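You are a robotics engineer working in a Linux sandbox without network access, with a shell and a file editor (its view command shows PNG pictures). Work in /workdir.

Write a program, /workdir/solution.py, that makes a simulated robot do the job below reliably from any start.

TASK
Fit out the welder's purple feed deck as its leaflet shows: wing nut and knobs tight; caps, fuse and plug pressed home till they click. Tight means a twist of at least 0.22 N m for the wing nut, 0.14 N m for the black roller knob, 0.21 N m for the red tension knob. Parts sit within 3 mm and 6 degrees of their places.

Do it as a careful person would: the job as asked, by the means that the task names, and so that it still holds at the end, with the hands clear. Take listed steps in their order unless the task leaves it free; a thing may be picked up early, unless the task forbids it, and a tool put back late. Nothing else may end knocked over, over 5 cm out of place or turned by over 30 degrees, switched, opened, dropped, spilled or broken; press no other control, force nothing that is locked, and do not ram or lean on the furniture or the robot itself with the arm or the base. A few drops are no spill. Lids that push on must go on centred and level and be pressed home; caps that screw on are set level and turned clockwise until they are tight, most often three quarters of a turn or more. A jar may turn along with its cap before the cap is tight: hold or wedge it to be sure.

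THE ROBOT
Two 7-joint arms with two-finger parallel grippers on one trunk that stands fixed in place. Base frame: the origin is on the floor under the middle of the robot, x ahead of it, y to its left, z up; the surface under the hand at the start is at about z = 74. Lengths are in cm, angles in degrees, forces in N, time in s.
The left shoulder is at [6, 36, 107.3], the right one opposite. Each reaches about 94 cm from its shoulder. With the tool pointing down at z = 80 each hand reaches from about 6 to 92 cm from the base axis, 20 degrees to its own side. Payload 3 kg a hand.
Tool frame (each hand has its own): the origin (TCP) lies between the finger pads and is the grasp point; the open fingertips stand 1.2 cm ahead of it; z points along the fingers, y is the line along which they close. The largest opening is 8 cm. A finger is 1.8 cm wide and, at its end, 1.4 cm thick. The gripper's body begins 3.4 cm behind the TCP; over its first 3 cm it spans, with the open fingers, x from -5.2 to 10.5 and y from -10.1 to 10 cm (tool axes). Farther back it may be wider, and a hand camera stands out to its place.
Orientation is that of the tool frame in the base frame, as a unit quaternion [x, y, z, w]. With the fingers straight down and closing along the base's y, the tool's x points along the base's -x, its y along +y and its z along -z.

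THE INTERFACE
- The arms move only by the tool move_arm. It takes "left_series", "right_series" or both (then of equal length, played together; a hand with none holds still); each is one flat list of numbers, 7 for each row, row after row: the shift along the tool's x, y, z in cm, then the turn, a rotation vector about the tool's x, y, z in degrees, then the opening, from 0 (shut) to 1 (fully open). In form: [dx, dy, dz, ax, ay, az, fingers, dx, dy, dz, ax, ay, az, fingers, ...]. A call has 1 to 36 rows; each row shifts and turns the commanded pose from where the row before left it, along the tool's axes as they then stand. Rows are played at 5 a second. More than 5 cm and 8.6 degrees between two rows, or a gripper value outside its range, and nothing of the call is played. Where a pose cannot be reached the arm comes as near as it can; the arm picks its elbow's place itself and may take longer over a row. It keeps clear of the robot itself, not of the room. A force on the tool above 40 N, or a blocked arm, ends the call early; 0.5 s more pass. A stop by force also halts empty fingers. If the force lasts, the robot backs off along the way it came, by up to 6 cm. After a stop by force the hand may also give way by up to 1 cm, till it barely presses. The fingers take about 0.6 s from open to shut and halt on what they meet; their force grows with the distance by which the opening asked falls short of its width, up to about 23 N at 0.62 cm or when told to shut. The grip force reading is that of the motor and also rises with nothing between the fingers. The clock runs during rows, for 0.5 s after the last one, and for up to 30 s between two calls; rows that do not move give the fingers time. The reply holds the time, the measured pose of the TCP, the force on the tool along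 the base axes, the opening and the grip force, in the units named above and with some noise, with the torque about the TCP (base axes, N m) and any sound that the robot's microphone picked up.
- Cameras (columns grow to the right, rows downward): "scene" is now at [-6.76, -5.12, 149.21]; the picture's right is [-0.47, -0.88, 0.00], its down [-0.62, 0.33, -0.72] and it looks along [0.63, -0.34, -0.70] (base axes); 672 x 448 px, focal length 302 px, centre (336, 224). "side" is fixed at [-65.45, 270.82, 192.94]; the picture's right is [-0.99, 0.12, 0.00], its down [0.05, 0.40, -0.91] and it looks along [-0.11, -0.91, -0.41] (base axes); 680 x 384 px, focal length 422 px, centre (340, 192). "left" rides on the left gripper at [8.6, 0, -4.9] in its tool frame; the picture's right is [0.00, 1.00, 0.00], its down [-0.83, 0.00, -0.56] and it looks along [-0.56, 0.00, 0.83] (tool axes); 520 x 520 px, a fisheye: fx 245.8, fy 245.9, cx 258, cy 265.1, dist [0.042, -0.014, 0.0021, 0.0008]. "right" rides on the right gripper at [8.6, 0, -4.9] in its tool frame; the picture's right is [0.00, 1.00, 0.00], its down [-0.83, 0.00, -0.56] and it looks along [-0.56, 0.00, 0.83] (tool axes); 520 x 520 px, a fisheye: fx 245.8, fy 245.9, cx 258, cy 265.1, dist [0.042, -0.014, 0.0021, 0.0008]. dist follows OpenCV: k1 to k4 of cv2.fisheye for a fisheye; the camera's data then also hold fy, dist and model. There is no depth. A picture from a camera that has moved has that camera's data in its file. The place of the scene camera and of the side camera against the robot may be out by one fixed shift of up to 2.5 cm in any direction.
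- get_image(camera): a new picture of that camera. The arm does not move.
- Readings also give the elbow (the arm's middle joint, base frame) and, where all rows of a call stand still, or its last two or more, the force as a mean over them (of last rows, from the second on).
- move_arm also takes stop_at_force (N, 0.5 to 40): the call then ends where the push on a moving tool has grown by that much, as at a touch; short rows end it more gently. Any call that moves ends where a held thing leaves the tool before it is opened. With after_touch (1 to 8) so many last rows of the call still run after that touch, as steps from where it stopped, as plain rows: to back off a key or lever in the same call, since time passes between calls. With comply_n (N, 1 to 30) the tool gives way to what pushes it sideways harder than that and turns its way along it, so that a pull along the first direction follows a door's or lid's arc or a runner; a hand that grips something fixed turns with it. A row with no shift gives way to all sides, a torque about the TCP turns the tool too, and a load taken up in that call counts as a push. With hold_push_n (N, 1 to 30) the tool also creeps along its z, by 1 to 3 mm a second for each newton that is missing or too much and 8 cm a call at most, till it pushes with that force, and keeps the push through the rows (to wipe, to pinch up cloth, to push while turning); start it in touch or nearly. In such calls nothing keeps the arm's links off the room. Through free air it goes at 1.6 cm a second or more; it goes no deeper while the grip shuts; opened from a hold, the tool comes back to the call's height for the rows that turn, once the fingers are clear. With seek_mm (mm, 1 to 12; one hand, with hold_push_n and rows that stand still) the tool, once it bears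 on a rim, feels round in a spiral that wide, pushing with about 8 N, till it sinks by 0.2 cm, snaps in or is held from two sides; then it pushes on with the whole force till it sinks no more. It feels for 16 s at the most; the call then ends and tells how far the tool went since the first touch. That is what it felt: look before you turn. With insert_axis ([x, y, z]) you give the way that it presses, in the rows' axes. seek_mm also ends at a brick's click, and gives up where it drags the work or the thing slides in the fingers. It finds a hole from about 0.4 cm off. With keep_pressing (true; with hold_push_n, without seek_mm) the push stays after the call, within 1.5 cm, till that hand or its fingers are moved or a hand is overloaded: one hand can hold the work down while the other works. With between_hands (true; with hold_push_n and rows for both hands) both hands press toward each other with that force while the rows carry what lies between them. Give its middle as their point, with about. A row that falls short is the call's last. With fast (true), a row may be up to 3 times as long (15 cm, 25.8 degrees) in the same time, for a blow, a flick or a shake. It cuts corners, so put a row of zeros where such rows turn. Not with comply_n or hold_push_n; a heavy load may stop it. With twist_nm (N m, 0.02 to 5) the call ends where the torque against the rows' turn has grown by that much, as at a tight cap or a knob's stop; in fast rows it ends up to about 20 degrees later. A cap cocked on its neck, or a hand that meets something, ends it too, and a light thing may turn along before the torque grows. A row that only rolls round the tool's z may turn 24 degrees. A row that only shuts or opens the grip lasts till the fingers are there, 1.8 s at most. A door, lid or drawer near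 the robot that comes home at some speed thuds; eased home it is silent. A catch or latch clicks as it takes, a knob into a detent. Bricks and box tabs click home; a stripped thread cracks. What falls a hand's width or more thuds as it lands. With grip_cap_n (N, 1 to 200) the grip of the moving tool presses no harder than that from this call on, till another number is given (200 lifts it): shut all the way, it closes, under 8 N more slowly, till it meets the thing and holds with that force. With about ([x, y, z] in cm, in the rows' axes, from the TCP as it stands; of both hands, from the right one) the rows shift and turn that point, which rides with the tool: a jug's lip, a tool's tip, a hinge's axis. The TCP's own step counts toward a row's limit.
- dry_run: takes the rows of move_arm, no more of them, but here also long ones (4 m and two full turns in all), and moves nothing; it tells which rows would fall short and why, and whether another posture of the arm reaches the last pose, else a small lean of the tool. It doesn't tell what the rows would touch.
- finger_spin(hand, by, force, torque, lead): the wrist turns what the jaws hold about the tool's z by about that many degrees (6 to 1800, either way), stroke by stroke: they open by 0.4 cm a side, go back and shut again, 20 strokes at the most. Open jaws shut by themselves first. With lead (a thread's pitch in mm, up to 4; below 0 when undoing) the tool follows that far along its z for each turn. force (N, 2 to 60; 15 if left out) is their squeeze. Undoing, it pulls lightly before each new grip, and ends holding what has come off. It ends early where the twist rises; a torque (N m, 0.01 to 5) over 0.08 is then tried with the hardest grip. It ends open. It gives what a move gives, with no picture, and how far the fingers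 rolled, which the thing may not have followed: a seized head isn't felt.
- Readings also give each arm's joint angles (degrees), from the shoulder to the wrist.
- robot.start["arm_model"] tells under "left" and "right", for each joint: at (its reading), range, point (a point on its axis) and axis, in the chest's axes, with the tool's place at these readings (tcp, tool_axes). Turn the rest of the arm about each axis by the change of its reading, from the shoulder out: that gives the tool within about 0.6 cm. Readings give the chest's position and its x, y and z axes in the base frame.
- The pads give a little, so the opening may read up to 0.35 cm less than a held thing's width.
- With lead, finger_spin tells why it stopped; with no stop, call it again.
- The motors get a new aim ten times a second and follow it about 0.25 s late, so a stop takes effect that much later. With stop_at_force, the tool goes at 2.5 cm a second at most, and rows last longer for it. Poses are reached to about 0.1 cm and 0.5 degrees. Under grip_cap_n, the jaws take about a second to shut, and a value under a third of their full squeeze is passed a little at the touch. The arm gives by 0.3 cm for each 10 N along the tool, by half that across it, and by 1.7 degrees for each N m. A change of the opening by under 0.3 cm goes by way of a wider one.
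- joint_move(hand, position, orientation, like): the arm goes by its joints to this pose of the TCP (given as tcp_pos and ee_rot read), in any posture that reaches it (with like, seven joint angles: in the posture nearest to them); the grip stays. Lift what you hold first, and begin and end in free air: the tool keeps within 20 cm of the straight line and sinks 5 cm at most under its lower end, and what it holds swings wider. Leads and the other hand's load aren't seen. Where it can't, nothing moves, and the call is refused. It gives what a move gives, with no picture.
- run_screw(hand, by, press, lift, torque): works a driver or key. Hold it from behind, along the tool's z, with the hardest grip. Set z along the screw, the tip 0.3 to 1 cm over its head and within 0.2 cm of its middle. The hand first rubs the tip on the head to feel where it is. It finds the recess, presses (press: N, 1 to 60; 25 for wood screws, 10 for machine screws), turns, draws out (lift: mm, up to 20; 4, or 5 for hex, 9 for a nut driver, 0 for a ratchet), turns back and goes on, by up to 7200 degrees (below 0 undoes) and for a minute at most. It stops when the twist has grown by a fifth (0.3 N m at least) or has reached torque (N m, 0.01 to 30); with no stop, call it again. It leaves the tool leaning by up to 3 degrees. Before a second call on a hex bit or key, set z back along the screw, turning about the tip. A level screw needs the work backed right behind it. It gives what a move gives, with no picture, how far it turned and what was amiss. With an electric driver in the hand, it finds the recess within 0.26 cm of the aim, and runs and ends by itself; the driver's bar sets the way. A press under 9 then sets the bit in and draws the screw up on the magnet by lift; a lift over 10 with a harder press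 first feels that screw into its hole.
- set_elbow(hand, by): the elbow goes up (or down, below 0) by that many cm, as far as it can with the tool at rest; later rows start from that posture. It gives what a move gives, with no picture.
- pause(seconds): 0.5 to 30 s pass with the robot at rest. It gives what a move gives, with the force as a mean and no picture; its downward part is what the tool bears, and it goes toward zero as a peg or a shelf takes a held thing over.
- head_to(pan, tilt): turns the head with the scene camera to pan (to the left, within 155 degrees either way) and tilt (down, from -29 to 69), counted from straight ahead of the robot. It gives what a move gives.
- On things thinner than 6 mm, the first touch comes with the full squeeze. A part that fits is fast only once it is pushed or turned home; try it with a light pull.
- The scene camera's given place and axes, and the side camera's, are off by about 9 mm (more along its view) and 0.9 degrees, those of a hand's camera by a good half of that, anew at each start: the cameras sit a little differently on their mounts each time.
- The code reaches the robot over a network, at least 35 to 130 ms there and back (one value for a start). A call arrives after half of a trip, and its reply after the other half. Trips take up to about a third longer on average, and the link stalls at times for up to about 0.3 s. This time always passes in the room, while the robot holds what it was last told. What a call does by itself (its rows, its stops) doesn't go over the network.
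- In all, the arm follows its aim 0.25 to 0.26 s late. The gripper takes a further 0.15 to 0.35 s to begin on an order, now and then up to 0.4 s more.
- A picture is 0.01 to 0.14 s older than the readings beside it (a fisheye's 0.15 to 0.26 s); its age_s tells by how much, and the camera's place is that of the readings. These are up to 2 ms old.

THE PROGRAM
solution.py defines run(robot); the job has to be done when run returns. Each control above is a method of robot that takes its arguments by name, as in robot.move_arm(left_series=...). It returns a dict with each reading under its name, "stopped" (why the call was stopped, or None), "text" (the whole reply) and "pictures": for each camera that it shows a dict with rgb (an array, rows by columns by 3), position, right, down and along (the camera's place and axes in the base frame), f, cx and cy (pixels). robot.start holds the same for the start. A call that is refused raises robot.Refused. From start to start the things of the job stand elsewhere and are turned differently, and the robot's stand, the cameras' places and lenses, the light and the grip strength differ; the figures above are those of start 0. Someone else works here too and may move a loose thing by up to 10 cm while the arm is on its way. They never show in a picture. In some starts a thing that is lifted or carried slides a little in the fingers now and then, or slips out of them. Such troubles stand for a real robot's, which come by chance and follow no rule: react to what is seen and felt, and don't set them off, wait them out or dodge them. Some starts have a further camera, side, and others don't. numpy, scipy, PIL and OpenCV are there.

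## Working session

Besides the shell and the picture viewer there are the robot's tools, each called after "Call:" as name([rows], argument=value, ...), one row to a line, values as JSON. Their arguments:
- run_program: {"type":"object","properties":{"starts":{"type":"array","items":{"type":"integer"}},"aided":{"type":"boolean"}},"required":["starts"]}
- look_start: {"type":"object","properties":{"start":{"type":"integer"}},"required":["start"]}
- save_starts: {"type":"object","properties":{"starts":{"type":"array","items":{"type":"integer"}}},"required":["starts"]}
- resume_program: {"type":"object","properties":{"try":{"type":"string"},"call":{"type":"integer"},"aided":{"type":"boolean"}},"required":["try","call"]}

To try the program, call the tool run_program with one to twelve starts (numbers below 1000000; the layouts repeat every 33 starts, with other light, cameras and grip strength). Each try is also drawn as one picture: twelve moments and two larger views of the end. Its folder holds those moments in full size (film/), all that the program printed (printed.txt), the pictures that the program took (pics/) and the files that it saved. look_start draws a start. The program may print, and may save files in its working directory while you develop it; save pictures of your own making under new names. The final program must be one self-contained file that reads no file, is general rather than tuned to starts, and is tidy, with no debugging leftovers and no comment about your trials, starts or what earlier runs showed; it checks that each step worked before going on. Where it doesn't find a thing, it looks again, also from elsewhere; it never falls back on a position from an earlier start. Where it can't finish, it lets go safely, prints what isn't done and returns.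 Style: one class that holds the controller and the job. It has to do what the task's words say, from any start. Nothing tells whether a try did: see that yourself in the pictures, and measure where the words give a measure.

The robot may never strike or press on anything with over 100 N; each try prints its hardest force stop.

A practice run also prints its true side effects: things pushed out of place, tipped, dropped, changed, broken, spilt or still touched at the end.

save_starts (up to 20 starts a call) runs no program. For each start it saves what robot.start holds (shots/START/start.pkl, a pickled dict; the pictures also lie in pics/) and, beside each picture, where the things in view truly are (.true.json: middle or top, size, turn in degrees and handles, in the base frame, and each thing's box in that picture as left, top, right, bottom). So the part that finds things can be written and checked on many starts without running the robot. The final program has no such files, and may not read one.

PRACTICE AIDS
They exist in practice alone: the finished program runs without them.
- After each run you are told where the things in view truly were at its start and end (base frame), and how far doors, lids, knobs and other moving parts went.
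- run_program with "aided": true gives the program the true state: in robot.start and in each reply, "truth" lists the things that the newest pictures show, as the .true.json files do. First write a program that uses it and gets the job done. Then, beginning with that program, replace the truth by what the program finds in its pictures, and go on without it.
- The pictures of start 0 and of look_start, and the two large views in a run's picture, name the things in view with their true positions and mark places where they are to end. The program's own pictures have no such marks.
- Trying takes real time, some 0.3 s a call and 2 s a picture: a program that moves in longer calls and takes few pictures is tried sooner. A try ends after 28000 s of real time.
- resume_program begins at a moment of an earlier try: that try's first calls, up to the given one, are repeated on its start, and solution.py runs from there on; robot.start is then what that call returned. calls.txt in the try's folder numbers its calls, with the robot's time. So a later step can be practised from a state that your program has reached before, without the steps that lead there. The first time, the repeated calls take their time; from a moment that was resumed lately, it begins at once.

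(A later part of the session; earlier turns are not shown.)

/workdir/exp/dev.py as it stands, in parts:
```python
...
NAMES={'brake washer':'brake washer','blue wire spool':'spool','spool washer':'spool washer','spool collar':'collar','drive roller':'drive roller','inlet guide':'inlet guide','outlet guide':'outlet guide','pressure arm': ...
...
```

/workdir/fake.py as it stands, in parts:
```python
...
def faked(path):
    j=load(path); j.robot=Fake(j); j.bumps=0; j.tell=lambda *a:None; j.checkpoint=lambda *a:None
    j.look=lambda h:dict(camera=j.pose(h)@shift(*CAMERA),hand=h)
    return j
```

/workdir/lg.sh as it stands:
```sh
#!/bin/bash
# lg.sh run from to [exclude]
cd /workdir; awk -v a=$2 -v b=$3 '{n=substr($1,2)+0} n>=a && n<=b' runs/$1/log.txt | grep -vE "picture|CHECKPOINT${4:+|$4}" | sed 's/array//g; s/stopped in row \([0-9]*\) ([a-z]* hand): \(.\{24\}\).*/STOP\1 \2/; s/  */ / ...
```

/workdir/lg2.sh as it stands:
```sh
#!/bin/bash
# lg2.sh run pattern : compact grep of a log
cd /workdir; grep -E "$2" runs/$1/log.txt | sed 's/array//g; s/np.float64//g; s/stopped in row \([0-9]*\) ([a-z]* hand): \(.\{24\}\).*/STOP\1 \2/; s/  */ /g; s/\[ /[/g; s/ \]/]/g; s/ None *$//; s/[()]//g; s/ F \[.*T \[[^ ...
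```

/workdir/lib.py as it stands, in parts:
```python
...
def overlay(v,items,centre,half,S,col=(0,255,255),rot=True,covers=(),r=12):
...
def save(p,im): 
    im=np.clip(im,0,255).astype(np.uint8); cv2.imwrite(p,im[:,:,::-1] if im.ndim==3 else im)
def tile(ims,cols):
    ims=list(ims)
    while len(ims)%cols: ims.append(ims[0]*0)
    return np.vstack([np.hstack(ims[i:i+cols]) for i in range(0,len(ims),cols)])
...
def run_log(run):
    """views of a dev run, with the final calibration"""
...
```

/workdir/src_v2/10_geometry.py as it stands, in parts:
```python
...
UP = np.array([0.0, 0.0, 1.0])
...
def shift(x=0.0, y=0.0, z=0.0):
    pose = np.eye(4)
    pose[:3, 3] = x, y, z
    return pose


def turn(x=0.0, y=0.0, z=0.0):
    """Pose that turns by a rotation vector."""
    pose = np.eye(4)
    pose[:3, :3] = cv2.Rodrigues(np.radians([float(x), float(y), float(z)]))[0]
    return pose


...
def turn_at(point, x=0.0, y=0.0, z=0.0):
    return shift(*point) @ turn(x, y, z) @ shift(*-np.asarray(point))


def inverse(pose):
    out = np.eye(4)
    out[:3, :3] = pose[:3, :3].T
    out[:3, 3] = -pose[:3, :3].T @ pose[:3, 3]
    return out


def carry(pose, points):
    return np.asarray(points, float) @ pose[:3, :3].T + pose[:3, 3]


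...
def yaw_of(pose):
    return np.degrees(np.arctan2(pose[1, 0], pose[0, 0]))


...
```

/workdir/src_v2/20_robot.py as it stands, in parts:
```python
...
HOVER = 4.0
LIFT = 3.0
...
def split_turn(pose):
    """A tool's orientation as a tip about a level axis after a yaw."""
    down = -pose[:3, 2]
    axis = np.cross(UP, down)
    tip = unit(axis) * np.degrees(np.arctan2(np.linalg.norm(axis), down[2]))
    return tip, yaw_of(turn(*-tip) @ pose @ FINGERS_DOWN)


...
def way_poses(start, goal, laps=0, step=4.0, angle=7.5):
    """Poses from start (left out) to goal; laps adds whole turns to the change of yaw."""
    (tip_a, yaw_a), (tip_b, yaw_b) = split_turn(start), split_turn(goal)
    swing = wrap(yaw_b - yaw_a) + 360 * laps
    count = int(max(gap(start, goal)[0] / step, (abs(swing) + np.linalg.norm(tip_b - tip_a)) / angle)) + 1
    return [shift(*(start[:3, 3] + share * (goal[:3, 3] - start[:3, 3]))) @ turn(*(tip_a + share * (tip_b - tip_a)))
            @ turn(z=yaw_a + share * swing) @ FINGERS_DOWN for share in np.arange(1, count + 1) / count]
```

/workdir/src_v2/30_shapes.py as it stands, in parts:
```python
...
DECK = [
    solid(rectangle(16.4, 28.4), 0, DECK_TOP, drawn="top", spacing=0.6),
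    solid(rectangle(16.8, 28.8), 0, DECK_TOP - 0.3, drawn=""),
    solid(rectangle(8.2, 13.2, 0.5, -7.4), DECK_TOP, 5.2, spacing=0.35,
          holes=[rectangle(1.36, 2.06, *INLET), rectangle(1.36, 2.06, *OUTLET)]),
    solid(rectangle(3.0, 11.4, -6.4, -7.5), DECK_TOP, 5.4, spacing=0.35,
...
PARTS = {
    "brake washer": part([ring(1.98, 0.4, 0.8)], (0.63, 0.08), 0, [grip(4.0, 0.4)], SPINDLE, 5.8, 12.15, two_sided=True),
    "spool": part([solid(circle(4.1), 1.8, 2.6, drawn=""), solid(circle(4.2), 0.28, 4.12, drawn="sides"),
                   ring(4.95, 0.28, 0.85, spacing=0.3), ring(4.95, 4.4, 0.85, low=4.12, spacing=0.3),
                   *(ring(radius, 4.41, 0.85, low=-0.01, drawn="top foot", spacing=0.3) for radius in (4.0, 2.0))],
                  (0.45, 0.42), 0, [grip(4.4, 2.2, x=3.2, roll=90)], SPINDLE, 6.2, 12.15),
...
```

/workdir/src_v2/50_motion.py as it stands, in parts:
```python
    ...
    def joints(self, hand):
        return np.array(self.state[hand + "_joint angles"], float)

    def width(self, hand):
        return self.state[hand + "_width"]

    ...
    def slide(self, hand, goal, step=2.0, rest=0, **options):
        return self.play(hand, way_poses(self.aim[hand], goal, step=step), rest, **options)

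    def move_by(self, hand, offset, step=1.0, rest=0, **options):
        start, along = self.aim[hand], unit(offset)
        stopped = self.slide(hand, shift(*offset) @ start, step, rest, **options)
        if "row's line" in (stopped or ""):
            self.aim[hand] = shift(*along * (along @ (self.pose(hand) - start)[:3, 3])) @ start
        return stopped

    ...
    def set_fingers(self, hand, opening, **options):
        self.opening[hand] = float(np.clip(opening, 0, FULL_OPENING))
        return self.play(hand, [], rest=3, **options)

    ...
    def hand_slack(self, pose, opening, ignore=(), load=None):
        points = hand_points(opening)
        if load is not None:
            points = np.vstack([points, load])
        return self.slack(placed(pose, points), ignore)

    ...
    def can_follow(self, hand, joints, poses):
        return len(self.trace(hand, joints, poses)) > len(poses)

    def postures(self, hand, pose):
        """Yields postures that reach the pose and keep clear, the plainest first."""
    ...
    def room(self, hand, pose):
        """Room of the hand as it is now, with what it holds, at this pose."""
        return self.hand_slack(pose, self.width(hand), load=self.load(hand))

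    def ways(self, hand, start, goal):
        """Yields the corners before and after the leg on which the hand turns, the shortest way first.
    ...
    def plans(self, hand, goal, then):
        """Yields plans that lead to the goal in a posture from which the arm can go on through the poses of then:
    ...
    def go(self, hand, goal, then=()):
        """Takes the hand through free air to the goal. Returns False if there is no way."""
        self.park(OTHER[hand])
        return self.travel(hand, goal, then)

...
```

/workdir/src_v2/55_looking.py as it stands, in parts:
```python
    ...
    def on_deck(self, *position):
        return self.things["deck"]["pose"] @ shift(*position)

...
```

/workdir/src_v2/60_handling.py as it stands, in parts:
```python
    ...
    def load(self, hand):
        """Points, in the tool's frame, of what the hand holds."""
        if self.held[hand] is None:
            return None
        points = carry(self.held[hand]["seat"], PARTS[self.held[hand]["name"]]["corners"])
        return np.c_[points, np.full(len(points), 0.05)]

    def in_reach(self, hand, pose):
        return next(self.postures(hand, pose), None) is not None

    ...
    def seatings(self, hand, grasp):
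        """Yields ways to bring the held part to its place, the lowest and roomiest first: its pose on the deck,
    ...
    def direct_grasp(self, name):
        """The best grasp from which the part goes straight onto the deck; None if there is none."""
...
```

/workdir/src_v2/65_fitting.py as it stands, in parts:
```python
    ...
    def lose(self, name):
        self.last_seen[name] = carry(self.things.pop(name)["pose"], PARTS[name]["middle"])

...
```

```bash
cd /workdir && python3 - <<'E'
import re,glob,numpy as np,collections
C=collections.Counter()
for f in sorted(glob.glob('data/0*/log.txt')):
    name=None; seq=[]
    def flush(end):
        global seq
        if seq:
            k=sum(1 for s in seq if s[0]=='d'); C[(min(k,3),'seek' if any(s[0]=='S' for s in seq) else '')]+=1
            if len(seq)>1: print(f.split('/')[1],name,' '.join(seq[:9]),len(seq),end)
        seq=[]
    for l in open(f):
        w=l.split()
        if len(w)<3: continue
        if w[2]=='TAKE': flush(''); name=l.split('TAKE ')[1].split(' right')[0].split(' left')[0]
        elif w[2]=='down': seq.append('d'+w[5]+('' if seq else '/'+w[7]))
        elif w[2]=='SEEK': seq.append('S'+w[4])
        elif w[2] in('DONE','TROUBLE'): flush(' '.join(w[2:9]) if w[2]=='TROUBLE' else '')
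print(C)
E
./lg.sh 032_start10 715 760 | cut -c1-150
```

```text
027_start15 inlet guide d1.03/1.20 S1.12 d1.13 d1.14 d1.07 d1.09 d1.08 d1.14 d1.14 20 TROUBLE the inlet guide does not go
027_start15 outlet guide d1.09/1.20 S1.22 d1.22 d1.14 d1.20 d1.20 d1.09 d1.21 d1.20 20 TROUBLE the outlet guide does not go
027_start15 outlet guide d1.06/1.20 S-0.02 2 
027_start15 fuse d1.30/1.40 S0.92 2 
027_start17 inlet guide d1.10/1.20 S-0.11 2 
027_start5 brake washer d6.32/6.35 d2.72 2 
027_start5 inlet guide d1.08/1.20 S-0.02 2 
027_start5 outlet guide d1.08/1.20 S0.07 2 
027_start5 plug d1.06/1.30 S0.81 2 
029_start20 outlet guide d1.03/1.20 S0.00 2 
029_start21 outlet guide d1.18/1.20 S0.08 2 
029_start21 fuse d1.40/1.40 S0.70 2 
029_start21 plug d1.10/1.30 S0.81 2 
029_start22 brake washer d6.35/6.35 d6.43 d6.31 d2.76 4 
029_start22 outlet guide d1.02/1.20 S-0.03 2 
029_start24 brake washer d6.32/6.35 d6.40 d6.46 d2.81 4 
029_start24 idler bearing d1.59/1.70 S-0.03 2 
029_start24 plug d1.13/1.30 S0.78 2 
029_start25 inlet guide d1.07/1.20 S-0.05 2 
029_start25 green cap d0.82/0.75 S0.07 2 
031_start0 outlet guide d1.22/1.20 S0.04 2 
031_start1 idler bearing d1.59/1.70 S-0.01 2 
031_start26 idler bearing d1.72/1.70 S0.01 2 
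031_start27 spool washer d1.51/1.55 S0.35 2 
031_start28 collar d1.18/1.15 S0.06 2 
031_start28 inlet guide d1.19/1.20 S0.02 2 
031_start28 idler bearing d1.78/1.70 S0.09 2 
031_start28 yellow cap d0.99/0.85 S0.27 2 
031_start28 plug d1.19/1.30 S0.89 2 
031_start30 drive roller d1.02/1.05 S0.00 2 
031_start30 pressure arm d1.75/1.80 S-0.03 2 
031_start30 fuse d1.48/1.40 S1.04 2 
031_start30 plug d1.16/1.30 S0.81 2 
031_start31 outlet guide d1.23/1.20 S-0.04 2 
031_start31 pressure arm d1.76/1.80 S1.80 d1.74 d1.75 d1.74 d1.73 d1.74 d1.77 d1.77 20 TROUBLE the pressure arm does not go
031_start31 pressure arm d1.82/1.80 S1.76 d1.80 d1.82 d1.73 d1.72 d1.73 d1.73 d1.78 20 TROUBLE the pressure arm does not go
031_start31 pressure arm d1.77/1.80 S1.74 d1.83 d1.79 d1.73 d1.74 d1.75 d1.75 d1.81 20 TROUBLE the pressure arm does not go
031_start31 pressure arm d1.76/1.80 S1.95 d1.78 d1.77 d1.71 d1.70 d1.73 d1.69 d1.77 20 TROUBLE the pressure arm does not go
031_start32 brake washer d6.32/6.35 d6.39 d6.31 d6.35 d2.83 5 
031_start32 outlet guide d1.28/1.20 S0.10 2 
032_start10 drive roller d1.01/1.05 S-0.07 2 
032_start10 inlet guide d1.17/1.20 S-0.02 2 
032_start10 outlet guide d1.08/1.20 S-0.11 2 
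032_start10 plug d1.09/1.30 S0.74 2 
032_start11 fuse d1.52/1.40 S0.79 2 
032_start11 plug d1.15/1.30 S0.81 2 
032_start12 drive roller d1.07/1.05 S-0.00 2 
032_start12 inlet guide d1.08/1.20 S-0.02 2 
032_start12 idler bearing d1.65/1.70 S-0.01 2 
032_start12 fuse d1.29/1.40 S0.68 2 
032_start12 plug d1.07/1.30 S0.70 2 
032_start2 outlet guide d1.38/1.20 S0.24 2 
032_start3 spool d5.89/5.95 d5.86 d3.45 3 
032_start3 drive roller d1.01/1.05 S-0.03 2 
032_start3 inlet guide d1.12/1.20 S-0.02 2 
032_start3 outlet guide d0.99/1.20 S-0.09 2 
032_start4 drive roller d1.03/1.05 S-0.02 2 
032_start4 inlet guide d1.20/1.20 S0.00 2 
032_start4 plug d1.12/1.30 S0.77 2 
032_start6 brake washer d6.36/6.35 d6.40 d6.43 d6.37 d2.64 5 
032_start6 inlet guide d1.07/1.20 S0.01 2 
032_start6 plug d1.22/1.30 S0.88 2 
032_start7 inlet guide d1.09/1.20 S-0.03 2 
032_start7 red knob d1.03/0.70 d1.03 d1.03 d1.10 d1.07 d1.02 d1.05 d1.08 d1.08 19 TROUBLE the red knob does not go
032_start8 drive roller d0.88/1.05 S0.86 d1.09 d1.11 d1.02 d0.98 d1.15 d1.15 d1.12 20 TROUBLE the drive roller does not go
032_start8 inlet guide d1.17/1.20 S0.02 2 
032_start8 outlet guide d1.11/1.20 S0.02 2 
032_start9 inlet guide d1.04/1.20 S-0.04 2 
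032_start9 plug d1.10/1.30 S0.85 2 
Counter({(1, ''): 359, (1, 'seek'): 55, (3, 'seek'): 7, (3, ''): 6, (2, ''): 1})
[717] 1178.3 press -0.04 ['heard: snap'] | at [-6.33 -3.8 7.87] yaw 0.11 F [-1. 0.2 1.] T [-0.05 -0.02 0.] w 0.00 28.10 STOP22 the force on the tool c
[720] 1180.6 DONE fuse -0.01 0.80 (([-0.01, 0.04, -0.1]), 0)
[720] 1180.6 TAKE plug right lean -30 yaw 156.22 opening 3.73 turns True
[724] 1193.9 refit plug [23.9 -24.34 -0.04] moved 0.04 yaw 116.49 share 0.72 miss (([0.07, 0.04, 0.03]), 0)
[728] 1201.0 shut [0.04 0. 0.] | at [23.2 -24.12 3.35] yaw 156.59 F [0.25 -0.2 0.52] T [0. 0. 0.01] w 1.33 36.90
[730] 1201.8 hold plug moved [0.35 0.01 0.2] [0. 0. 0.] share 0.30 true-held (([0.78, -0.38, 0.01]), 1)
[731] 1203.3 SET DOWN plug tilt 0.00
[735] 1213.2 hold plug moved [-0.11 0. 0.2] [0.01 0.02 0.01] share 0.31 true-held (([-0.96, 0.02, 0.09]), 1)
[746] 1230.9 SEARCH plug [-22.06 21.09 0.96] 19 0.80 (0, (([-0.03, 0. , 0.03]), 0)) (([-22.99, 21.16, -0.04]), -1.0, 0)
[746] 1230.9 TAKE plug right lean 0 yaw -1.02 opening 2.60 turns False
[752] 1244.2 refit plug [-22.88 21.17 -0.04] moved 0.08 yaw -1.09 share 0.76 miss (([-0.1 , -0.02, 0.03]), 0)
[756] 1251.4 shut [0.03 -0. 0.02] | at [-22.85 21.16 3.07] yaw -1.26 F [0.07 -0.06 0.29] T [0.01 0.01 0.01] w 1.32 37.10
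[758] 1252.1 hold plug moved [-0. -0.03 0.01] [0. 0. 0.] share 0.76 true-held (([-0.12, 0. , 0.03]), 0)
[760] 1258.4 seating 0.00 90.06
```

```bash
cd /workdir && ./lg2.sh 031_start31 "pressure arm|TESTDROP|seating" | awk '{n=substr($1,2)+0} n>960' | cut -c1-175 | head -60
```

```text
[961] 1603.6 refit pressure arm [-6.85 -24.67 -0.01] moved 0.07 yaw 140.62 share 0.84 miss [0.01, -0.07, -0.02], 0
[967] 1611.7 hold pressure arm moved [0.01 0.03 -0.05] [-0. -0. 0.] share 0.74 true-held [-0.08, 0.02, 0.09], 0
[969] 1618.8 seating 0.00 179.96
[971] 1619.6 hold pressure arm moved [-0.01 0.01 0.01] [-0.05 -0.27 0.] share 0.74 true-held [0.02, -0.05, 0.06], 0
[1116] 1777.4 TROUBLE the pressure arm does not go onto its place
[1117] 1778.8 SET DOWN pressure arm tilt 0.28
[1120] 1787.1 hold pressure arm moved [0. -0.01 -0.02] [0.18 0.03 0.] share 0.21 true-held [0.01, -0.04, 0.11], 1
[1124] 1795.1 CHECKPOINT lost pressure arm1124
[1130] 1800.2 SEARCH pressure arm [-24.06 15.6 0.99] 19 0.84 0, [-0. , -0.04, -0.03], 0 [-24.12, 15.48, -0.01], 92.0, 0
[1130] 1800.2 TAKE pressure arm right lean 0 yaw 1.82 opening 2.00 turns False
[1134] 1806.4 refit pressure arm [-24.63 15.48 -0.01] moved 0.04 yaw 91.79 share 0.90 miss [-0.04, -0.02, -0.03], 0
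[1142] 1816.0 hold pressure arm moved [0.04 -0.04 -0.02] [0. -0. -0.] share 0.89 true-held [-0.05, 0. , 0.07], 0
[1146] 1827.6 seating 0.00 179.96
[1148] 1828.4 hold pressure arm moved [-0. 0.01 -0.02] [-0.14 0.01 -0.] share 0.57 true-held [0.06, -0.04, -0.02], 0
[1283] 1975.9 TROUBLE the pressure arm does not go onto its place
[1284] 1977.4 SET DOWN pressure arm tilt 0.14
[1287] 1985.8 hold pressure arm moved [-0.02 -0. -0.12] [0.15 -0.35 -0.] share 0.70 true-held [-0.02, -0.03, 0.11], 2
[1291] 1993.3 CHECKPOINT lost pressure arm1291
[1298] 2001.0 SEARCH pressure arm [-24.04 15.31 0.99] 19 0.86 0, [-0.04, -0.01, -0.02], 0 [-24.12, 15.28, -0.01], 90.0, 0
[1298] 2001.0 TAKE pressure arm right lean 0 yaw -0.19 opening 2.00 turns False
[1302] 2007.5 refit pressure arm [-24.63 15.29 -0.01] moved 0.00 yaw 89.75 share 0.90 miss [-0.04, -0.01, -0.03], 0
[1308] 2015.7 hold pressure arm moved [-0.04 0.01 -0.05] [0. -0. -0.] share 0.91 true-held [0.06, 0.06, 0.09], 0
[1310] 2024.8 seating 0.00 179.96
[1312] 2025.6 hold pressure arm moved [-0.01 0. -0.01] [0. -0.19 0.] share 0.69 true-held [0. , 0.01, 0.01], 0
[1455] 2173.2 TROUBLE the pressure arm does not go onto its place
[1456] 2174.6 SET DOWN pressure arm tilt 0.19
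[1459] 2182.9 hold pressure arm moved [0. -0. -0.02] [0.1 0. -0.] share 0.86 true-held [0.04, -0.03, 0.05], 1
[1463] 2190.6 CHECKPOINT lost pressure arm1463
[1469] 2195.8 SEARCH pressure arm [-24.43 15.06 0.99] 19 0.87 0, [-0. , 0.05, -0.02], 0 [-24.42, 15.08, -0.01], 90.0, 0
[1469] 2195.8 TAKE pressure arm right lean 0 yaw 0.00 opening 2.00 turns False
[1473] 2202.8 refit pressure arm [-24.95 15.05 -0.01] moved 0.03 yaw 89.77 share 0.90 miss [-0.02, 0.03, -0.02], 0
[1479] 2210.9 hold pressure arm moved [0.05 0.01 -0.05] [-0. -0. 0.] share 0.94 true-held [-0.05, -0.01, 0.11], 0
[1481] 2220.2 seating 0.00 179.96
[1483] 2220.9 hold pressure arm moved [-0.02 0. -0.01] [0.04 -0.29 0.] share 0.71 true-held [0.11, 0. , 0.03], 0
[1626] 2375.3 TROUBLE the pressure arm does not go onto its place
[1626] 2375.3 FAILURE pressure arm the troubles do not end [2.49, -7.51, 7.19], -84.0, 2
[1627] 2376.7 SET DOWN pressure arm tilt 0.30
[1630] 2385.1 hold pressure arm moved [-0. 0. -0.12] [0.01 -0.05 -0.] share 0.16 true-held [-0.08, -0.12, 0.04], 2
[1859] 2778.4 seating 0.00 89.96
```

```bash
cd /workdir && python3 - <<'E'
from lib import *
V,L=run_log('031_start31'); ims=[]
for i,v in enumerate(V):
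    if v['held'] and v['held']['name']=='pressure arm':
        t=v['truth']['pressure arm']; p=v['tool']@v['held']['seat']; d=v['things']['deck']
        print(i,v['time'],t['yaw'],t['tilt'],round(yaw_of(p),1), 'deck',d[:2,3],round(yaw_of(d),1), [ (x['centre'],x['yaw']) for k,x in v['truth'].items() if 'deck' in k])
        if v['time'] in (1619.6,1828.4) or abs(v['time']-1619.6)<.2 or abs(v['time']-1828.4)<.2:
            ims.append(overlay(v,[(PARTS['pressure arm']['solids'],p),(DECK,d)],carry(p,[0,0,0]),200,1.6,r=10))
save('v/a.png',tile(ims,2))
E
./lg.sh 031_start31 969 990 | cut -c1-170
```

```text
[969] 1618.8 seating 0.00 179.96
[971] 1619.6 hold pressure arm moved [-0.01 0.01 0.01] [-0.05 -0.27 0.] share 0.74 true-held (([0.02, -0.05, 0.06]), 0)
[971] 1619.6 deck seen off [-0.01 -0.01] 0.12 0.87
[973] 1621.7 over [0.02 0.01 2.13] | at [1.66 -7.52 9.71] yaw 179.89 F [0.8 0.2 -0.6] T [-0.01 0. 0.01] w 0.70 38.70
[974] 1623.8 down True height 1.76 of 1.80 | at [1.6 -7.47 9.34] yaw 179.89 F [-0.4 0.6 1.] T [-0.05 -0.02 0.] w 0.70 38.80 STOP7 the force on the tool ch
[975] 1640.6 SEEK height 1.80 [-0.29 -0.02 1.8] | at [1.62 -7.27 9.38] yaw -177.25 F [-0.12 -0.01 1.42] T [0.06 0.06 0.] w 0.70 38.80
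[982] 1646.1 over [-0.01 0.11 2.15] | at [1.77 -7.51 9.74] yaw -179.77 F [0.1 -0.5 -0.8] T [0.01 -0.01 0.02] w 0.70 39.30
[983] 1648.2 down True height 1.74 of 1.80 | at [1.76 -7.5 9.32] yaw -179.77 F [-0.2 -0.4 0.3] T [-0.02 0.04 0.03] w 0.70 38.90 STOP7 the force on the tool chTraceback (most recent call last):
  File "<stdin>", line 9, in <module>
  File "/workdir/lib.py", line 36, in tile
    return np.vstack([np.hstack(ims[i:i+cols]) for i in range(0,len(ims),cols)])
           ~~~~~~~~~^^^^^^^^^^^^^^^^^^^^^^^^^^^^^^^^^^^^^^^^^^^^^^^^^^^^^^^^^^^^
    return _nx.concatenate(arrs, 0, dtype=dtype, casting=casting)
           ~~~~~~~~~~~~~~~^^^^^^^^^^^^^^^^^^^^^^^^^^^^^^^^^^^^^^^
ValueError: need at least one array to concatenate
```

```bash
cd /workdir && python3 - <<'E'
from lib import *
V,L=run_log('031_start31'); print(len(V),len(L['shots']))
for i,v in enumerate(L['shots']):
    if v['held'] and v['held']['name']=='pressure arm':
        t=v['truth']['pressure arm']; p=v['tool']@v['held']['seat']; d=v['things']['deck']
        print(i,v['time'],t['yaw'],t['tilt'],round(yaw_of(p),1), 'deck',d[:2,3],round(yaw_of(d),1), [ (x['centre'],x['yaw']) for k,x in v['truth'].items() if 'deck' in k])
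        if v['time']>1619 and v['time']<1620: print({k:(np.array(x['centre'])-d[:3,3],x['yaw'],x['tilt']) for k,x in v['truth'].items() if k in NAMES})
E
ls runs/031_start31 runs/031_start31/film
```

```text
231 313
231 1579.0 145.0 0 145.3 deck [ 64.713 -20.992] -0.0 [([64.7, -21.0, 80.6], -90.0)]
235 1611.7 141.0 0 140.6 deck [ 64.713 -20.992] -0.0 [([64.7, -21.0, 80.6], -90.0)]
236 1619.6 -90.0 0 -90.2 deck [ 64.713 -20.992] -0.0 [([64.7, -21.0, 80.6], -90.0)]
{'brake washer': (array([0.487, 8.292, 5.986]), 90.0, 0), 'blue wire spool': (array([0.487, 8.292, 8.386]), 4.0, 0), 'spool washer': (array([ 0.487,  8.192, 10.786]), -135.0, 0), 'spool collar': (array([ 0.487,  8.192, 11.686]), 122.0, 180), 'drive roller': (array([-1.213, -7.408,  6.586]), -90.0, 0), 'inlet guide': (array([ 0.287, -3.608,  5.586]), 90.0, 0), 'outlet guide': (array([  0.287, -11.308,   5.586]), -90.0, 0), 'pressure arm': (array([ 2.287, -7.508,  9.886]), -90.0, 0), 'idler bearing': (array([-15.813, -37.308,   0.386]), 12.0, 0), 'wing nut': (array([-10.413,   7.292,   0.786]), -72.0, 117), 'black roller knob': (array([ 3.887, -9.008,  6.086]), -170.0, 0), 'yellow bearing cap': (array([-14.013,   3.092,   0.586]), -88.0, 0), 'green pivot cap': (array([ 12.887, -31.808,   0.586]), 173.0, 0), 'red tension knob': (array([-16.313, -28.908,   1.286]), 121.0, 0), 'orange fuse': (array([  1.787, -35.108,   1.286]), -40.0, 0), 'polarity plug': (array([-21.513, -21.408,   1.786]), -39.0, 0)}
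237 1787.1 92.0 1 88.7 deck [ 64.713 -20.992] -0.0 [([64.7, -21.0, 80.6], -90.0)]
241 1816.0 92.0 0 91.7 deck [ 64.713 -20.992] -0.0 [([64.7, -21.0, 80.6], -90.0)]
242 1828.4 -90.0 0 -89.7 deck [ 64.713 -20.992] -0.0 [([64.7, -21.0, 80.6], -90.0)]
243 1985.8 90.0 2 89.5 deck [ 64.713 -20.992] -0.0 [([64.7, -21.0, 80.6], -90.0)]
247 2015.7 90.0 0 89.8 deck [ 64.713 -20.992] -0.0 [([64.7, -21.0, 80.6], -90.0)]
248 2025.6 -90.0 0 -90.6 deck [ 64.713 -20.992] -0.0 [([64.7, -21.0, 80.6], -90.0)]
249 2182.9 90.0 1 90.3 deck [ 64.713 -20.992] -0.0 [([64.7, -21.0, 80.6], -90.0)]
253 2210.9 90.0 0 89.7 deck [ 64.713 -20.992] -0.0 [([64.7, -21.0, 80.6], -90.0)]
254 2220.9 -90.0 0 -90.5 deck [ 64.713 -20.992] -0.0 [([64.7, -21.0, 80.6], -90.0)]
255 2385.1 97.0 2 90.5 deck [ 64.713 -20.992] -0.0 [([64.7, -21.0, 80.6], -90.0)]
runs/031_start31:
calls.txt
ck_brake_washer.pkl
ck_collar.pkl
ck_drive_roller.pkl
ck_inlet_guide.pkl
ck_lost_black_knob596.pkl
ck_lost_brake_washer86.pkl
ck_lost_collar227.pkl
ck_lost_drive_roller548.pkl
ck_lost_fuse1654.pkl
ck_lost_inlet_guide857.pkl
ck_lost_outlet_guide904.pkl
ck_lost_pressure_arm1124.pkl
ck_lost_pressure_arm1291.pkl
ck_lost_pressure_arm1463.pkl
ck_lost_pressure_arm951.pkl
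ck_lost_spool_washer176.pkl
ck_lost_wing_nut288.pkl
ck_outlet_guide.pkl
ck_plug.pkl
ck_spool.pkl
ck_spool_washer.pkl
ck_surveyed.pkl
film
film.png
log.pkl
log.txt
pics
printed.txt
replies.txt
solution.py

runs/031_start31/film:
00_0s.png
01_51s.png
02_107s.png
03_274s.png
04_427s.png
05_658s.png
06_906s.png
07_1120s.png
08_1384s.png
09_1891s.png
10_2325s.png
11_2810s.png
```

```bash
cd /workdir && ./lg2.sh 031_start1 "plug|TESTDROP|press|down|SEEK" | awk '{n=substr($1,2)+0} n>1400' | cut -c1-175 | head -40; ./lg.sh 032_start2 485 570 | cut -c1-170
```

```text
[1404] 2308.6 TAKE plug right lean 10 yaw -62.06 opening 2.60 turns False
[1408] 2314.8 refit plug [12.51 -32.44 0.01] moved 0.04 yaw 116.41 share 0.82 miss [-0.01, 0.01, 0.03], 0
[1415] 2323.8 hold plug moved [0.01 0. -0.02] [-0. 0. 0.] share 0.74 true-held [-0.04, 0.12, 0.04], 0
[1419] 2335.2 TESTDROP plug way | at [7.77 -26.79 7.19] yaw -25.39 w 2.32 0.10
[1419] 2335.2 CHECKPOINT lost plug1419
[1425] 2341.0 SEARCH plug [7.8 -26.82 1.01] 19 0.70 90, [0.07, 0.05, 0.04], 90 [11.91, -26.84, 0.01], 148.0, 90
[1438] 2362.8 SEARCH plug [11.86 -26.87 0.68] 13 0.65 90, [0.04, 0.05, 0.04], 90 [11.91, -26.84, 0.01], 148.0, 90
[1438] 2362.8 TAKE plug right lean -40 yaw 59.29 opening 4.40 turns False
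[1442] 2372.4 refit plug [10.97 -28.35 0.68] moved 0.05 yaw -30.26 share 0.61 miss [0.04, -0.01, 0.03], 90
[1450] 2382.1 hold plug moved [0.03 -0.06 0.03] [0. -0. -0.] share 0.36 true-held [0.01, -0.09, 0.02], 90
[1456] 2399.1 hold plug moved [0.19 0. 0.13] [0.01 0.38 -0.01] share 0.43 true-held [0.75, 0.04, -0.09], 4
[1466] 2409.2 down True height 1.05 of 1.30 | at [-7.32 -10.49 8.08] yaw 0.13 w 3.12 39.20 STOP9 the force on the tool ch
[1473] 2423.2 press -1.22 [] | at [-6.37 -10.42 7.77] yaw 0.11 w 0.00 31.90
[1474] 2424.4 press -1.51 [] | at [-6.37 -10.36 7.48] yaw 0.11 w 0.00 31.80
[1475] 2426.0 TROUBLE the plug does not click home
[1475] 2426.0 CHECKPOINT lost plug1475
[1486] 2439.6 POST plug 0.95 0.00 [-21.68, -10.61, 0.01], 91.0, 90
[1492] 2446.9 SEARCH plug [-6.39 -10.41 6.4] 19 0.35 90, [1.21, -0.02, 0.04], 90 [-21.68, -10.61, 0.01], 91.0, 90
[1505] 2468.3 SEARCH plug [-22.88 -10.61 0.68] 13 0.68 90, [-0.05, -0.05, 0.03], 90 [-21.68, -10.61, 0.01], 91.0, 90
[1505] 2468.3 TAKE plug left lean 30 yaw 0.88 opening 4.40 turns False
[1512] 2482.8 refit plug [-19.73 -10.57 0.68] moved 0.13 yaw 89.93 share 0.69 miss [-0.18, -0.04, 0.03], 90
[1517] 2490.2 hold plug moved [-0.04 0.06 -0.1] [-0. -0. 0.] share 0.86 true-held [-0.17, 0.1 , 0.04], 90
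[1522] 2506.3 hold plug moved [0.68 0. -0.41] [0. -0.35 -0.] share 0.20 true-held [0.12, 0.06, 0.31], 0
[1525] 2511.2 down True height 0.95 of 1.30 | at [-7.45 -10.38 7.8] yaw 179.47 w 3.11 41.40 STOP11 the force on the tool ch
[1528] 2516.3 TROUBLE the left hand finds no way to press the plug
[1536] 2539.5 press 0.91 [] | at [-6.24 -10.44 9.9] yaw -0.11 w 0.00 31.60 STOP15 the force on the tool ch
[1537] 2543.8 press 0.04 ['heard: snap'] | at [-6.04 -10.42 9.03] yaw -0.11 w 0.00 32.00 STOP18 the force on the tool ch
[1540] 2546.2 DONE plug -0.04 0.68 [-0.05, -0.05, -0.01], 0
[1540] 2546.2 CHECKPOINT plug
[485] 790.8 over [-0. 0.04 1.55] | at [0.34 -4.13 8.68] yaw 89.60 F [0.3 0.3 0.] T [0.02 0.01 0.02] w 1.22 33.20
[486] 794.4 down True height 0.04 of 1.20 | at [0.31 -4.13 7.17] yaw 89.68 F [0.6 0.2 0.8] T [0. -0.03 0.03] w 1.22 33.00 STOP16 the force on the tool ch
[490] 798.5 DONE inlet guide 0.01 0.90 (([0.03, -0. , -0.03]), 0)
[490] 798.5 TAKE outlet guide right lean -10 yaw 34.09 opening 1.90 turns False
[494] 804.5 refit outlet guide [-2.05 -29.93 0.02] moved 0.10 yaw 34.75 share 0.81 miss (([0.06, 0.03, -0.05]), 0)
[499] 812.3 shut [-0.03 0. -0.04] | at [-1.65 -29.72 3.34] yaw 34.69 F [-0.23 -0.15 0.1] T [0. 0. 0.] w 1.27 33.70
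[501] 813.1 hold outlet guide moved [0.03 0. 0.05] [0. -0. -0.] share 0.76 true-held (([0.03, -0.01, 0.03]), 0)
[502] 814.5 TROUBLE the right hand finds no way to the place of the outlet guide
[505] 818.6 DROP | at [-1.68 -29.68 12.44] yaw 34.69 F [-0.5 0.3 0.5] T [-0.01 0.01 -0.03] w 0.01 23.00
[506] 820.2 TROUBLE the outlet guide slipped out of the fingers
[515] 832.3 SEARCH outlet guide [-2.04 -29.95 1.02] 19 0.77 (90, (([0.07, -0.01, -0.05]), 90)) (([-6.68, -24.5 , 0.02]), 37.0, 90)
[528] 854.7 SEARCH outlet guide [-6.74 -24.49 0.67] 13 0.68 (90, (([0.05, 0.03, -0.05]), 90)) (([-6.68, -24.5 , 0.02]), 37.0, 90)
[528] 854.7 TAKE outlet guide right lean 0 yaw 126.56 opening 4.48 turns True
[532] 874.9 refit outlet guide [-7.75 -23.16 0.67] moved 0.06 yaw 36.61 share 0.84 miss (([0.08, -0.02, -0.05]), 90)
[535] 881.8 shut [0.02 -0. -0.06] | at [-6.29 -25.43 2.25] yaw 126.40 F [-0.82 -0.11 3.07] T [0.06 0.02 0.04] w 0.00 24.00
[536] 883.4 TROUBLE the fingers did not close on the outlet guide
[544] 895.7 SEARCH outlet guide [-6.75 -24.49 1.02] 19 0.74 (90, (([0.05, 0.03, -0.05]), 90)) (([-4.68, -22.6 , 0.02]), 47.0, 90)
[553] 912.1 SEARCH outlet guide [-4.72 -22.63 0.67] 13 0.68 (90, (([0.07, 0.02, -0.05]), 90)) (([-4.68, -22.6 , 0.02]), 47.0, 90)
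[553] 912.1 TAKE outlet guide right lean 30 yaw 137.22 opening 4.56 turns False
[557] 920.2 refit outlet guide [-6.05 -21.42 0.67] moved 0.12 yaw 46.79 share 0.95 miss (([0.17, -0.05, -0.05]), 90)
[560] 926.6 shut [0.02 0. -0.04] | at [-4.12 -23.21 1.55] yaw 137.12 F [0. -0.05 0.11] T [-0.03 0.02 0.01] w 3.37 33.40
[562] 927.3 hold outlet guide moved [-0.01 0.03 -0.04] [0. -0. -0.] share 0.70 true-held (([0.16, -0.07, 0.07]), 90)
[563] 928.8 SET DOWN outlet guide tilt 0.00
[566] 936.5 hold outlet guide moved [0.06 0. -0.04] [0. -0.09 0.] share 0.21 true-held (([-0.11, -0.02, 0.01]), 3)
```

```bash
cd /workdir && cat src/20_robot.py | head -120; cat > t56.py <<'E'
from fake import *
j=faked('runs/032_start2/ck_inlet_guide.pkl'); name='outlet guide'
g=j.direct_grasp(name); h=g['hand']; print(g['lean'],split_turn(g['tool'])[1])
j.set_fingers(h,g['opening']); print(j.go(h,shift(z=HOVER)@g['tool'],[g['tool']])); j.slide(h,g['tool']); j.set_fingers(h,1.27)
j.lose(name); j.held[h]=dict(g,seen=g['seat'],width=1.37); j.move_by(h,LIFT*UP); print(j.joints(h))
for up in (0,1,2,4,6,9,12,15):
    p=shift(z=up)@j.aim[h]; print(up,{t:round(j.hand_slack(p,j.width(h),[o for o in j.things if o!=t],j.load(h)),2) for t in j.things if j.hand_slack(p,j.width(h),[o for o in j.things if o!=t],j.load(h))<1.5})
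for s in itertools.islice(j.seatings(h,j.held[h]),8):
    goal=shift(z=PARTS[name]['travel']+1.5)@s['tool']; then=[shift(z=s['short'])@s['tool']]
    print(s['short'],split_turn(goal),j.room(h,goal),[q.round() for q in j.postures(h,goal) if j.can_follow(h,q,then)][:1], next(j.plans(h,goal,then),None) is not None)
E
python3 t56.py
```

```text
# ---- The robot's body, as points that each keep a distance from other things. ----

HANDS = ("right", "left")
SIDE = {"left": 1.0, "right": -1.0}
OTHER = {"left": "right", "right": "left"}
PARKING = {"left": [(35, 42, 108), (42, 36, 108)], "right": [(35, -37, 112), (40, -30, 112)]}
FINGERS_DOWN = np.diag([-1.0, 1.0, -1.0, 1.0])
FULL_OPENING = 8.0
FINGERTIP = 1.2
CAMERA = np.array([8.6, 0.0, -4.9])
HOVER = 4.0
LIFT = 3.0
WITHDRAWAL = 4.2
REACH = 81.0
STROKE = 180
ARM_MARGIN = 2.5
EASY_JOINTS = np.array([[-140, -95, -140, 30, -105, 10, -360], [140, 95, 140, 160, 105, 175, 360]])

# Ever wider choices of grasp: the step of yaw round a round part, the leans, the shifts aside, the skews and the rolls.
GRASP_RANGES = ((15, range(-50, 31, 10), (0, 0.5, -0.5), (0,), (0,)),
                (7.5, range(-55, 36, 5), (0, 0.4, -0.4, 0.7, -0.7), range(-40, 41, 10), (0,)),
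                (15, range(-45, 31, 15), (0, 0.5, -0.5), range(-40, 41, 20), (-30, -22, -15, 15, 22, 30)))


def tool_pose(position, yaw=0.0, lean=0.0):
    """Tool looking along the yaw, fingers down; a lean swings the fingertips forward."""
    return shift(*position) @ turn(z=yaw) @ turn(y=-lean) @ FINGERS_DOWN


def facing(point, seen_at, yaw=0.0, lean=0.0):
    """Tool pose in which the point has the tool coordinates seen_at."""
    return tool_pose(point, yaw, lean) @ shift(*-np.asarray(seen_at, float))


def split_turn(pose):
    """A tool's orientation as a tip about a level axis after a yaw."""
    down = -pose[:3, 2]
    axis = np.cross(UP, down)
    tip = unit(axis) * np.degrees(np.arctan2(np.linalg.norm(axis), down[2]))
    return tip, yaw_of(turn(*-tip) @ pose @ FINGERS_DOWN)


def grid(xs, ys, zs, keep):
    return np.array([[x, y, z, keep] for x in xs for y in ys for z in zs], float)


def finger_points():
    """One finger; y counts outward from the face of its pad."""
    rings = []
    for z in np.r_[1.2, 0.8, 0.35, -0.1, -0.5, -1.05, -1.6, -2.2, -2.8]:
        slant = np.clip((-0.5 - z) / 1.7, 0, 1)
        ring = grid(np.linspace(-1, 1, 5) * (0.9 + 0.15 * slant),
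                    np.linspace(0.9 * slant, 1.4 + 1.2 * slant, 4), [z], 0.05 + 0.1 * slant)
        rim = np.ones((5, 4), bool)
        rim[1:-1, 1:-1] = z == 1.2
        rings.append(ring[rim.ravel()])
    return np.vstack(rings)


FINGER = finger_points()
PALM = np.vstack([
    grid([-1.9, -0.65, 0.65, 1.9], np.linspace(-9.4, 9.4, 19), [-3.6], 0.25),
    grid([-1.9, 1.9], np.linspace(-9.7, 9.7, 13), [-4.8, -6.5, -9.0], 0.5),
    grid([-5.3], np.linspace(-2.2, 2.2, 5), [-4.85, -6.0, -7.2], 0.15),
    grid([-3.6], [-2.0, 0.0, 2.0], [-4.2], 0.35),
    grid([9.6], [-1.3, 0.0, 1.3], [-5.0], 0.12),
    grid([7.3], [-1.2, 0.0, 1.2], [-5.5], 0.4),
    grid([10.4], [-1.2, 0.0, 1.2], [-6.5], 0.3),
    grid([5.0, 8.8], [0.0], [-7.7], 1.4),
    grid([0.0], [0.0], [-12.5, -16.0, -20.0, -23.5], 5.4),
    grid([0.0], [-7.5, 7.5], [-12.0], 3.0)])

# Balls round the links: the joint that moves it last, the joint it lies at, its offset with the arm
# stretched upright (forward, toward the other arm, up), and its radius.
ARM_BALLS = (
    (1, 1, (0, 0, 12), 7.5), (2, 2, (0, 0, -10), 7.5), (2, 2, (2, 0, -2), 7.5),
    (2, 3, (0, 6, 0), 8.0), (3, 3, (0, -6, 0), 8.0), (3, 3, (-8, 0, 9), 7.6), (4, 4, (0, 0, -22), 6.8),
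    (4, 4, (0, 6, -14), 5.5), (4, 4, (0, 8, -7), 5.2), (4, 4, (0, 8, 0), 6.0), (5, 5, (0, 0, 0), 6.6))

HAND_BALLS = np.vstack([grid([0.0], [-7.0, 0.0, 7.0], [-6.0, -18.0], 7.0), [[9.0, 0.0, -6.0, 4.0], [0.0, 0.0, 0.0, 8.0]]])

GRIPPER_SOLIDS = [solid(rectangle(4.6, 21.0), -10.0, -3.2, drawn="")]
FINGER_SOLIDS = [solid(rectangle(1.9, 1.55, y=0.68), -0.55, 1.25, drawn=""),
                 solid([[-0.5, 0.4], [-0.5, 1.5], [-2.2, 2.75], [-3.4, 2.75], [-3.4, 0.7], [-2.1, 0.7]],
                       -1.1, 1.1, frame=turn(y=-90), drawn="")]


def placed(pose, points):
    return np.c_[carry(pose, points[:, :3]), points[:, 3]]


def hand_points(opening):
    finger = FINGER + [0, opening / 2, 0, 0]
    return np.vstack([finger, finger * [1, -1, 1, 1], PALM])


def read_chain(model, chest, side):
    """An arm's joints with all readings at zero, in the base frame."""
    chain = {"axes": unit(np.array(model["axis"]) @ chest[:3, :3].T), "points": carry(chest, model["point"]),
             "range": np.array(model["range"], float), "tool": chest @ shift(*model["tcp"])}
    chain["tool"][:3, :3] = Rotation.from_matrix(chest[:3, :3] @ np.array(model["tool_axes"]).T).as_matrix()
    _, chain["points"], chain["axes"], chain["tool"] = forward(chain, -np.array(model["at"]))
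    chain["links"] = np.array([ball[0] for ball in ARM_BALLS])
    chain["balls"] = np.array([[*(chain["points"][at] + np.multiply(offset, [1, -side, 1])), 1.0]
                               for _, at, offset, _ in ARM_BALLS])
    return chain


def forward(chain, joints):
    """The links' displacements, the joints' points and axes, and the tool's pose."""
    steps = np.tile(np.eye(4), (7, 1, 1))
    steps[:, :3, :3] = Rotation.from_rotvec(chain["axes"] * np.radians(joints)[:, None]).as_matrix()
    steps[:, :3, 3] = chain["points"] - np.einsum("nij,nj->ni", steps[:, :3, :3], chain["points"])
    for index in range(1, 7):
        steps[index] = steps[index - 1] @ steps[index]
    points = np.einsum("nij,nj->ni", steps[:, :3, :3], chain["points"]) + steps[:, :3, 3]
    return steps, points, np.einsum("nij,nj->ni", steps[:, :3, :3], chain["axes"]), steps[6] @ chain["tool"]

-10 34.089467906763595
True
[ -4.47  48.29  -7.91  85.54  -1.32  53.65 -43.37]
0 {'wall': np.float64(0.15)}
1 {'wall': np.float64(0.15)}
2 {'wall': np.float64(0.15)}
4 {'wall': np.float64(0.15)}
6 {'wall': np.float64(0.15)}
9 {'wall': np.float64(0.15)}
12 {'wall': np.float64(0.15)}
15 {'wall': np.float64(0.15)}
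0.0 (array([-10.  ,  -0.01,   0.  ]), np.float64(90.03151967868706)) 1.2371939278113593 [array([  5.,  42.,  -0.,  92., -13.,  48., -76.])] True
```

```bash
cd /workdir && grep -E "^\[(499|50[0-5])\]" runs/032_start2/replies.txt | cut -c1-200; cat >> t56.py <<'E'
print('real')
for dx,dy in ((0,-.05),(0,-.1),(0,-.15),(0,-.2),(.1,-.1)):
  j2=faked('runs/032_start2/ck_inlet_guide.pkl'); j2.set_fingers(h,g['opening']); tool=shift(dx,dy)@turn_at(g['tool'][:3,3],z=.6)@g['tool']
  j2.go(h,shift(z=HOVER)@g['tool'],[g['tool']]); j2.slide(h,tool); j2.set_fingers(h,1.27); j2.lose(name); j2.held[h]=dict(g,seen=g['seat'],width=1.37); j2.move_by(h,LIFT*UP)
  print(round(j2.room(h,j2.aim[h]),2),[next(j2.plans(h,shift(z=PARTS[name]['travel']+1.5)@s['tool'],[shift(z=s['short'])@s['tool']]),None) is not None for s in j2.seatings(h,j2.held[h])])
E
python3 t56.py | tail -6
```

```text
[499] move_arm {'right_series': 3} right joints allow a turn about the tool's z of: [180.0, -190.0]
[500] move_arm {'right_series': 1} right joints allow a turn about the tool's z of: [180.0, -190.0]
[501] get_image {'camera': 'right'} 
[502] move_arm {'right_series': 4} right joints allow a turn about the tool's z of: [180.0, -180.0]
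[503] move_arm {'right_series': 3, 'stop_at_force': 10} right joints allow a turn about the tool's z of: [180.0, -180.0]
[504] move_arm {'right_series': 3, 'stop_at_force': 10} right joints allow a turn about the tool's z of: [180.0, -180.0]
[505] move_arm {'right_series': 3, 'stop_at_force': 10} right joints allow a turn about the tool's z of: [180.0, -180.0]
real
0.15 [True]
0.1 [True]
0.05 [True]
0.0 [True]
0.1 [True]
```

```bash
cd /workdir && cat > t57.py <<'E'
from fake import *
L=pickle.load(open('runs/032_start2/log.pkl','rb')); s=[s for s in L['shots'] if abs(s['time']-813.1)<.2][0]
j=faked('runs/032_start2/ck_inlet_guide.pkl'); name='outlet guide'; h='right'; g=s['held']
j.set_fingers(h,g['opening']); j.go(h,shift(z=HOVER)@g['tool'],[g['tool']]); j.slide(h,s['tool']); j.set_fingers(h,1.27); j.lose(name); j.held[h]=g; j.move_by(h,LIFT*UP)
print(j.room(h,j.aim[h]),j.joints(h))
for s in j.seatings(h,g):
    goal=shift(z=PARTS[name]['travel']+1.5)@s['tool']; then=[shift(z=s['short'])@s['tool']]
    print(s['short'],split_turn(goal),j.room(h,goal),[q.round() for q in j.postures(h,goal) if j.can_follow(h,q,then)][:1], next(j.plans(h,goal,then),None) is not None)
    for b,a in j.ways(h,j.aim[h],goal):
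        P=[p for x,y in zip(b+a,(b+a)[1:]) for p in way_poses(x,y,step=1.5)]
        print(np.array([j.room(h,p) for p in P[:16]]))
E
python3 t57.py
```

```text
0.1255788134893976 [ -4.45  48.21  -7.97  85.72  -1.62  53.6  -43.81]
```

```bash
cd /workdir && cat >> t57.py <<'E'
spec=PARTS[name]; g0=j.direct_grasp.__func__ if 0 else None
for seat,lab in ((g['seat'],'real'),):
  for yaw in (0,180):
    tool=j.on_deck()@spec['seat']@turn(z=yaw)@inverse(seat); op=g['width']+.5
    print(lab,yaw,split_turn(tool),g['width'],[ (round(l,2),{t:round(j.hand_slack(shift(z=l)@tool,op,[o for o in j.things if o!=t]),2) for t in j.things if j.hand_slack(shift(z=l)@tool,op,[o for o in j.things if o!=t])<.3}) for l in (1.4,.65,0)],j.in_reach(h,tool))
E
python3 t57.py
```

```text
0.1255788134893976 [ -4.45  48.21  -7.97  85.72  -1.62  53.6  -43.81]
real 0 (array([-10.  ,  -0.01,   0.  ]), np.float64(90.03151967868706)) 1.37 [(1.4, {}), (0.65, {'deck': np.float64(0.05)}), (0, {'deck': np.float64(0.05)})] True
real 180 (array([10.  ,  0.01, -0.  ]), np.float64(-89.96848032131035)) 1.37 [(1.4, {}), (0.65, {'deck': np.float64(-0.28)}), (0, {'deck': np.float64(-0.28)})] True
```

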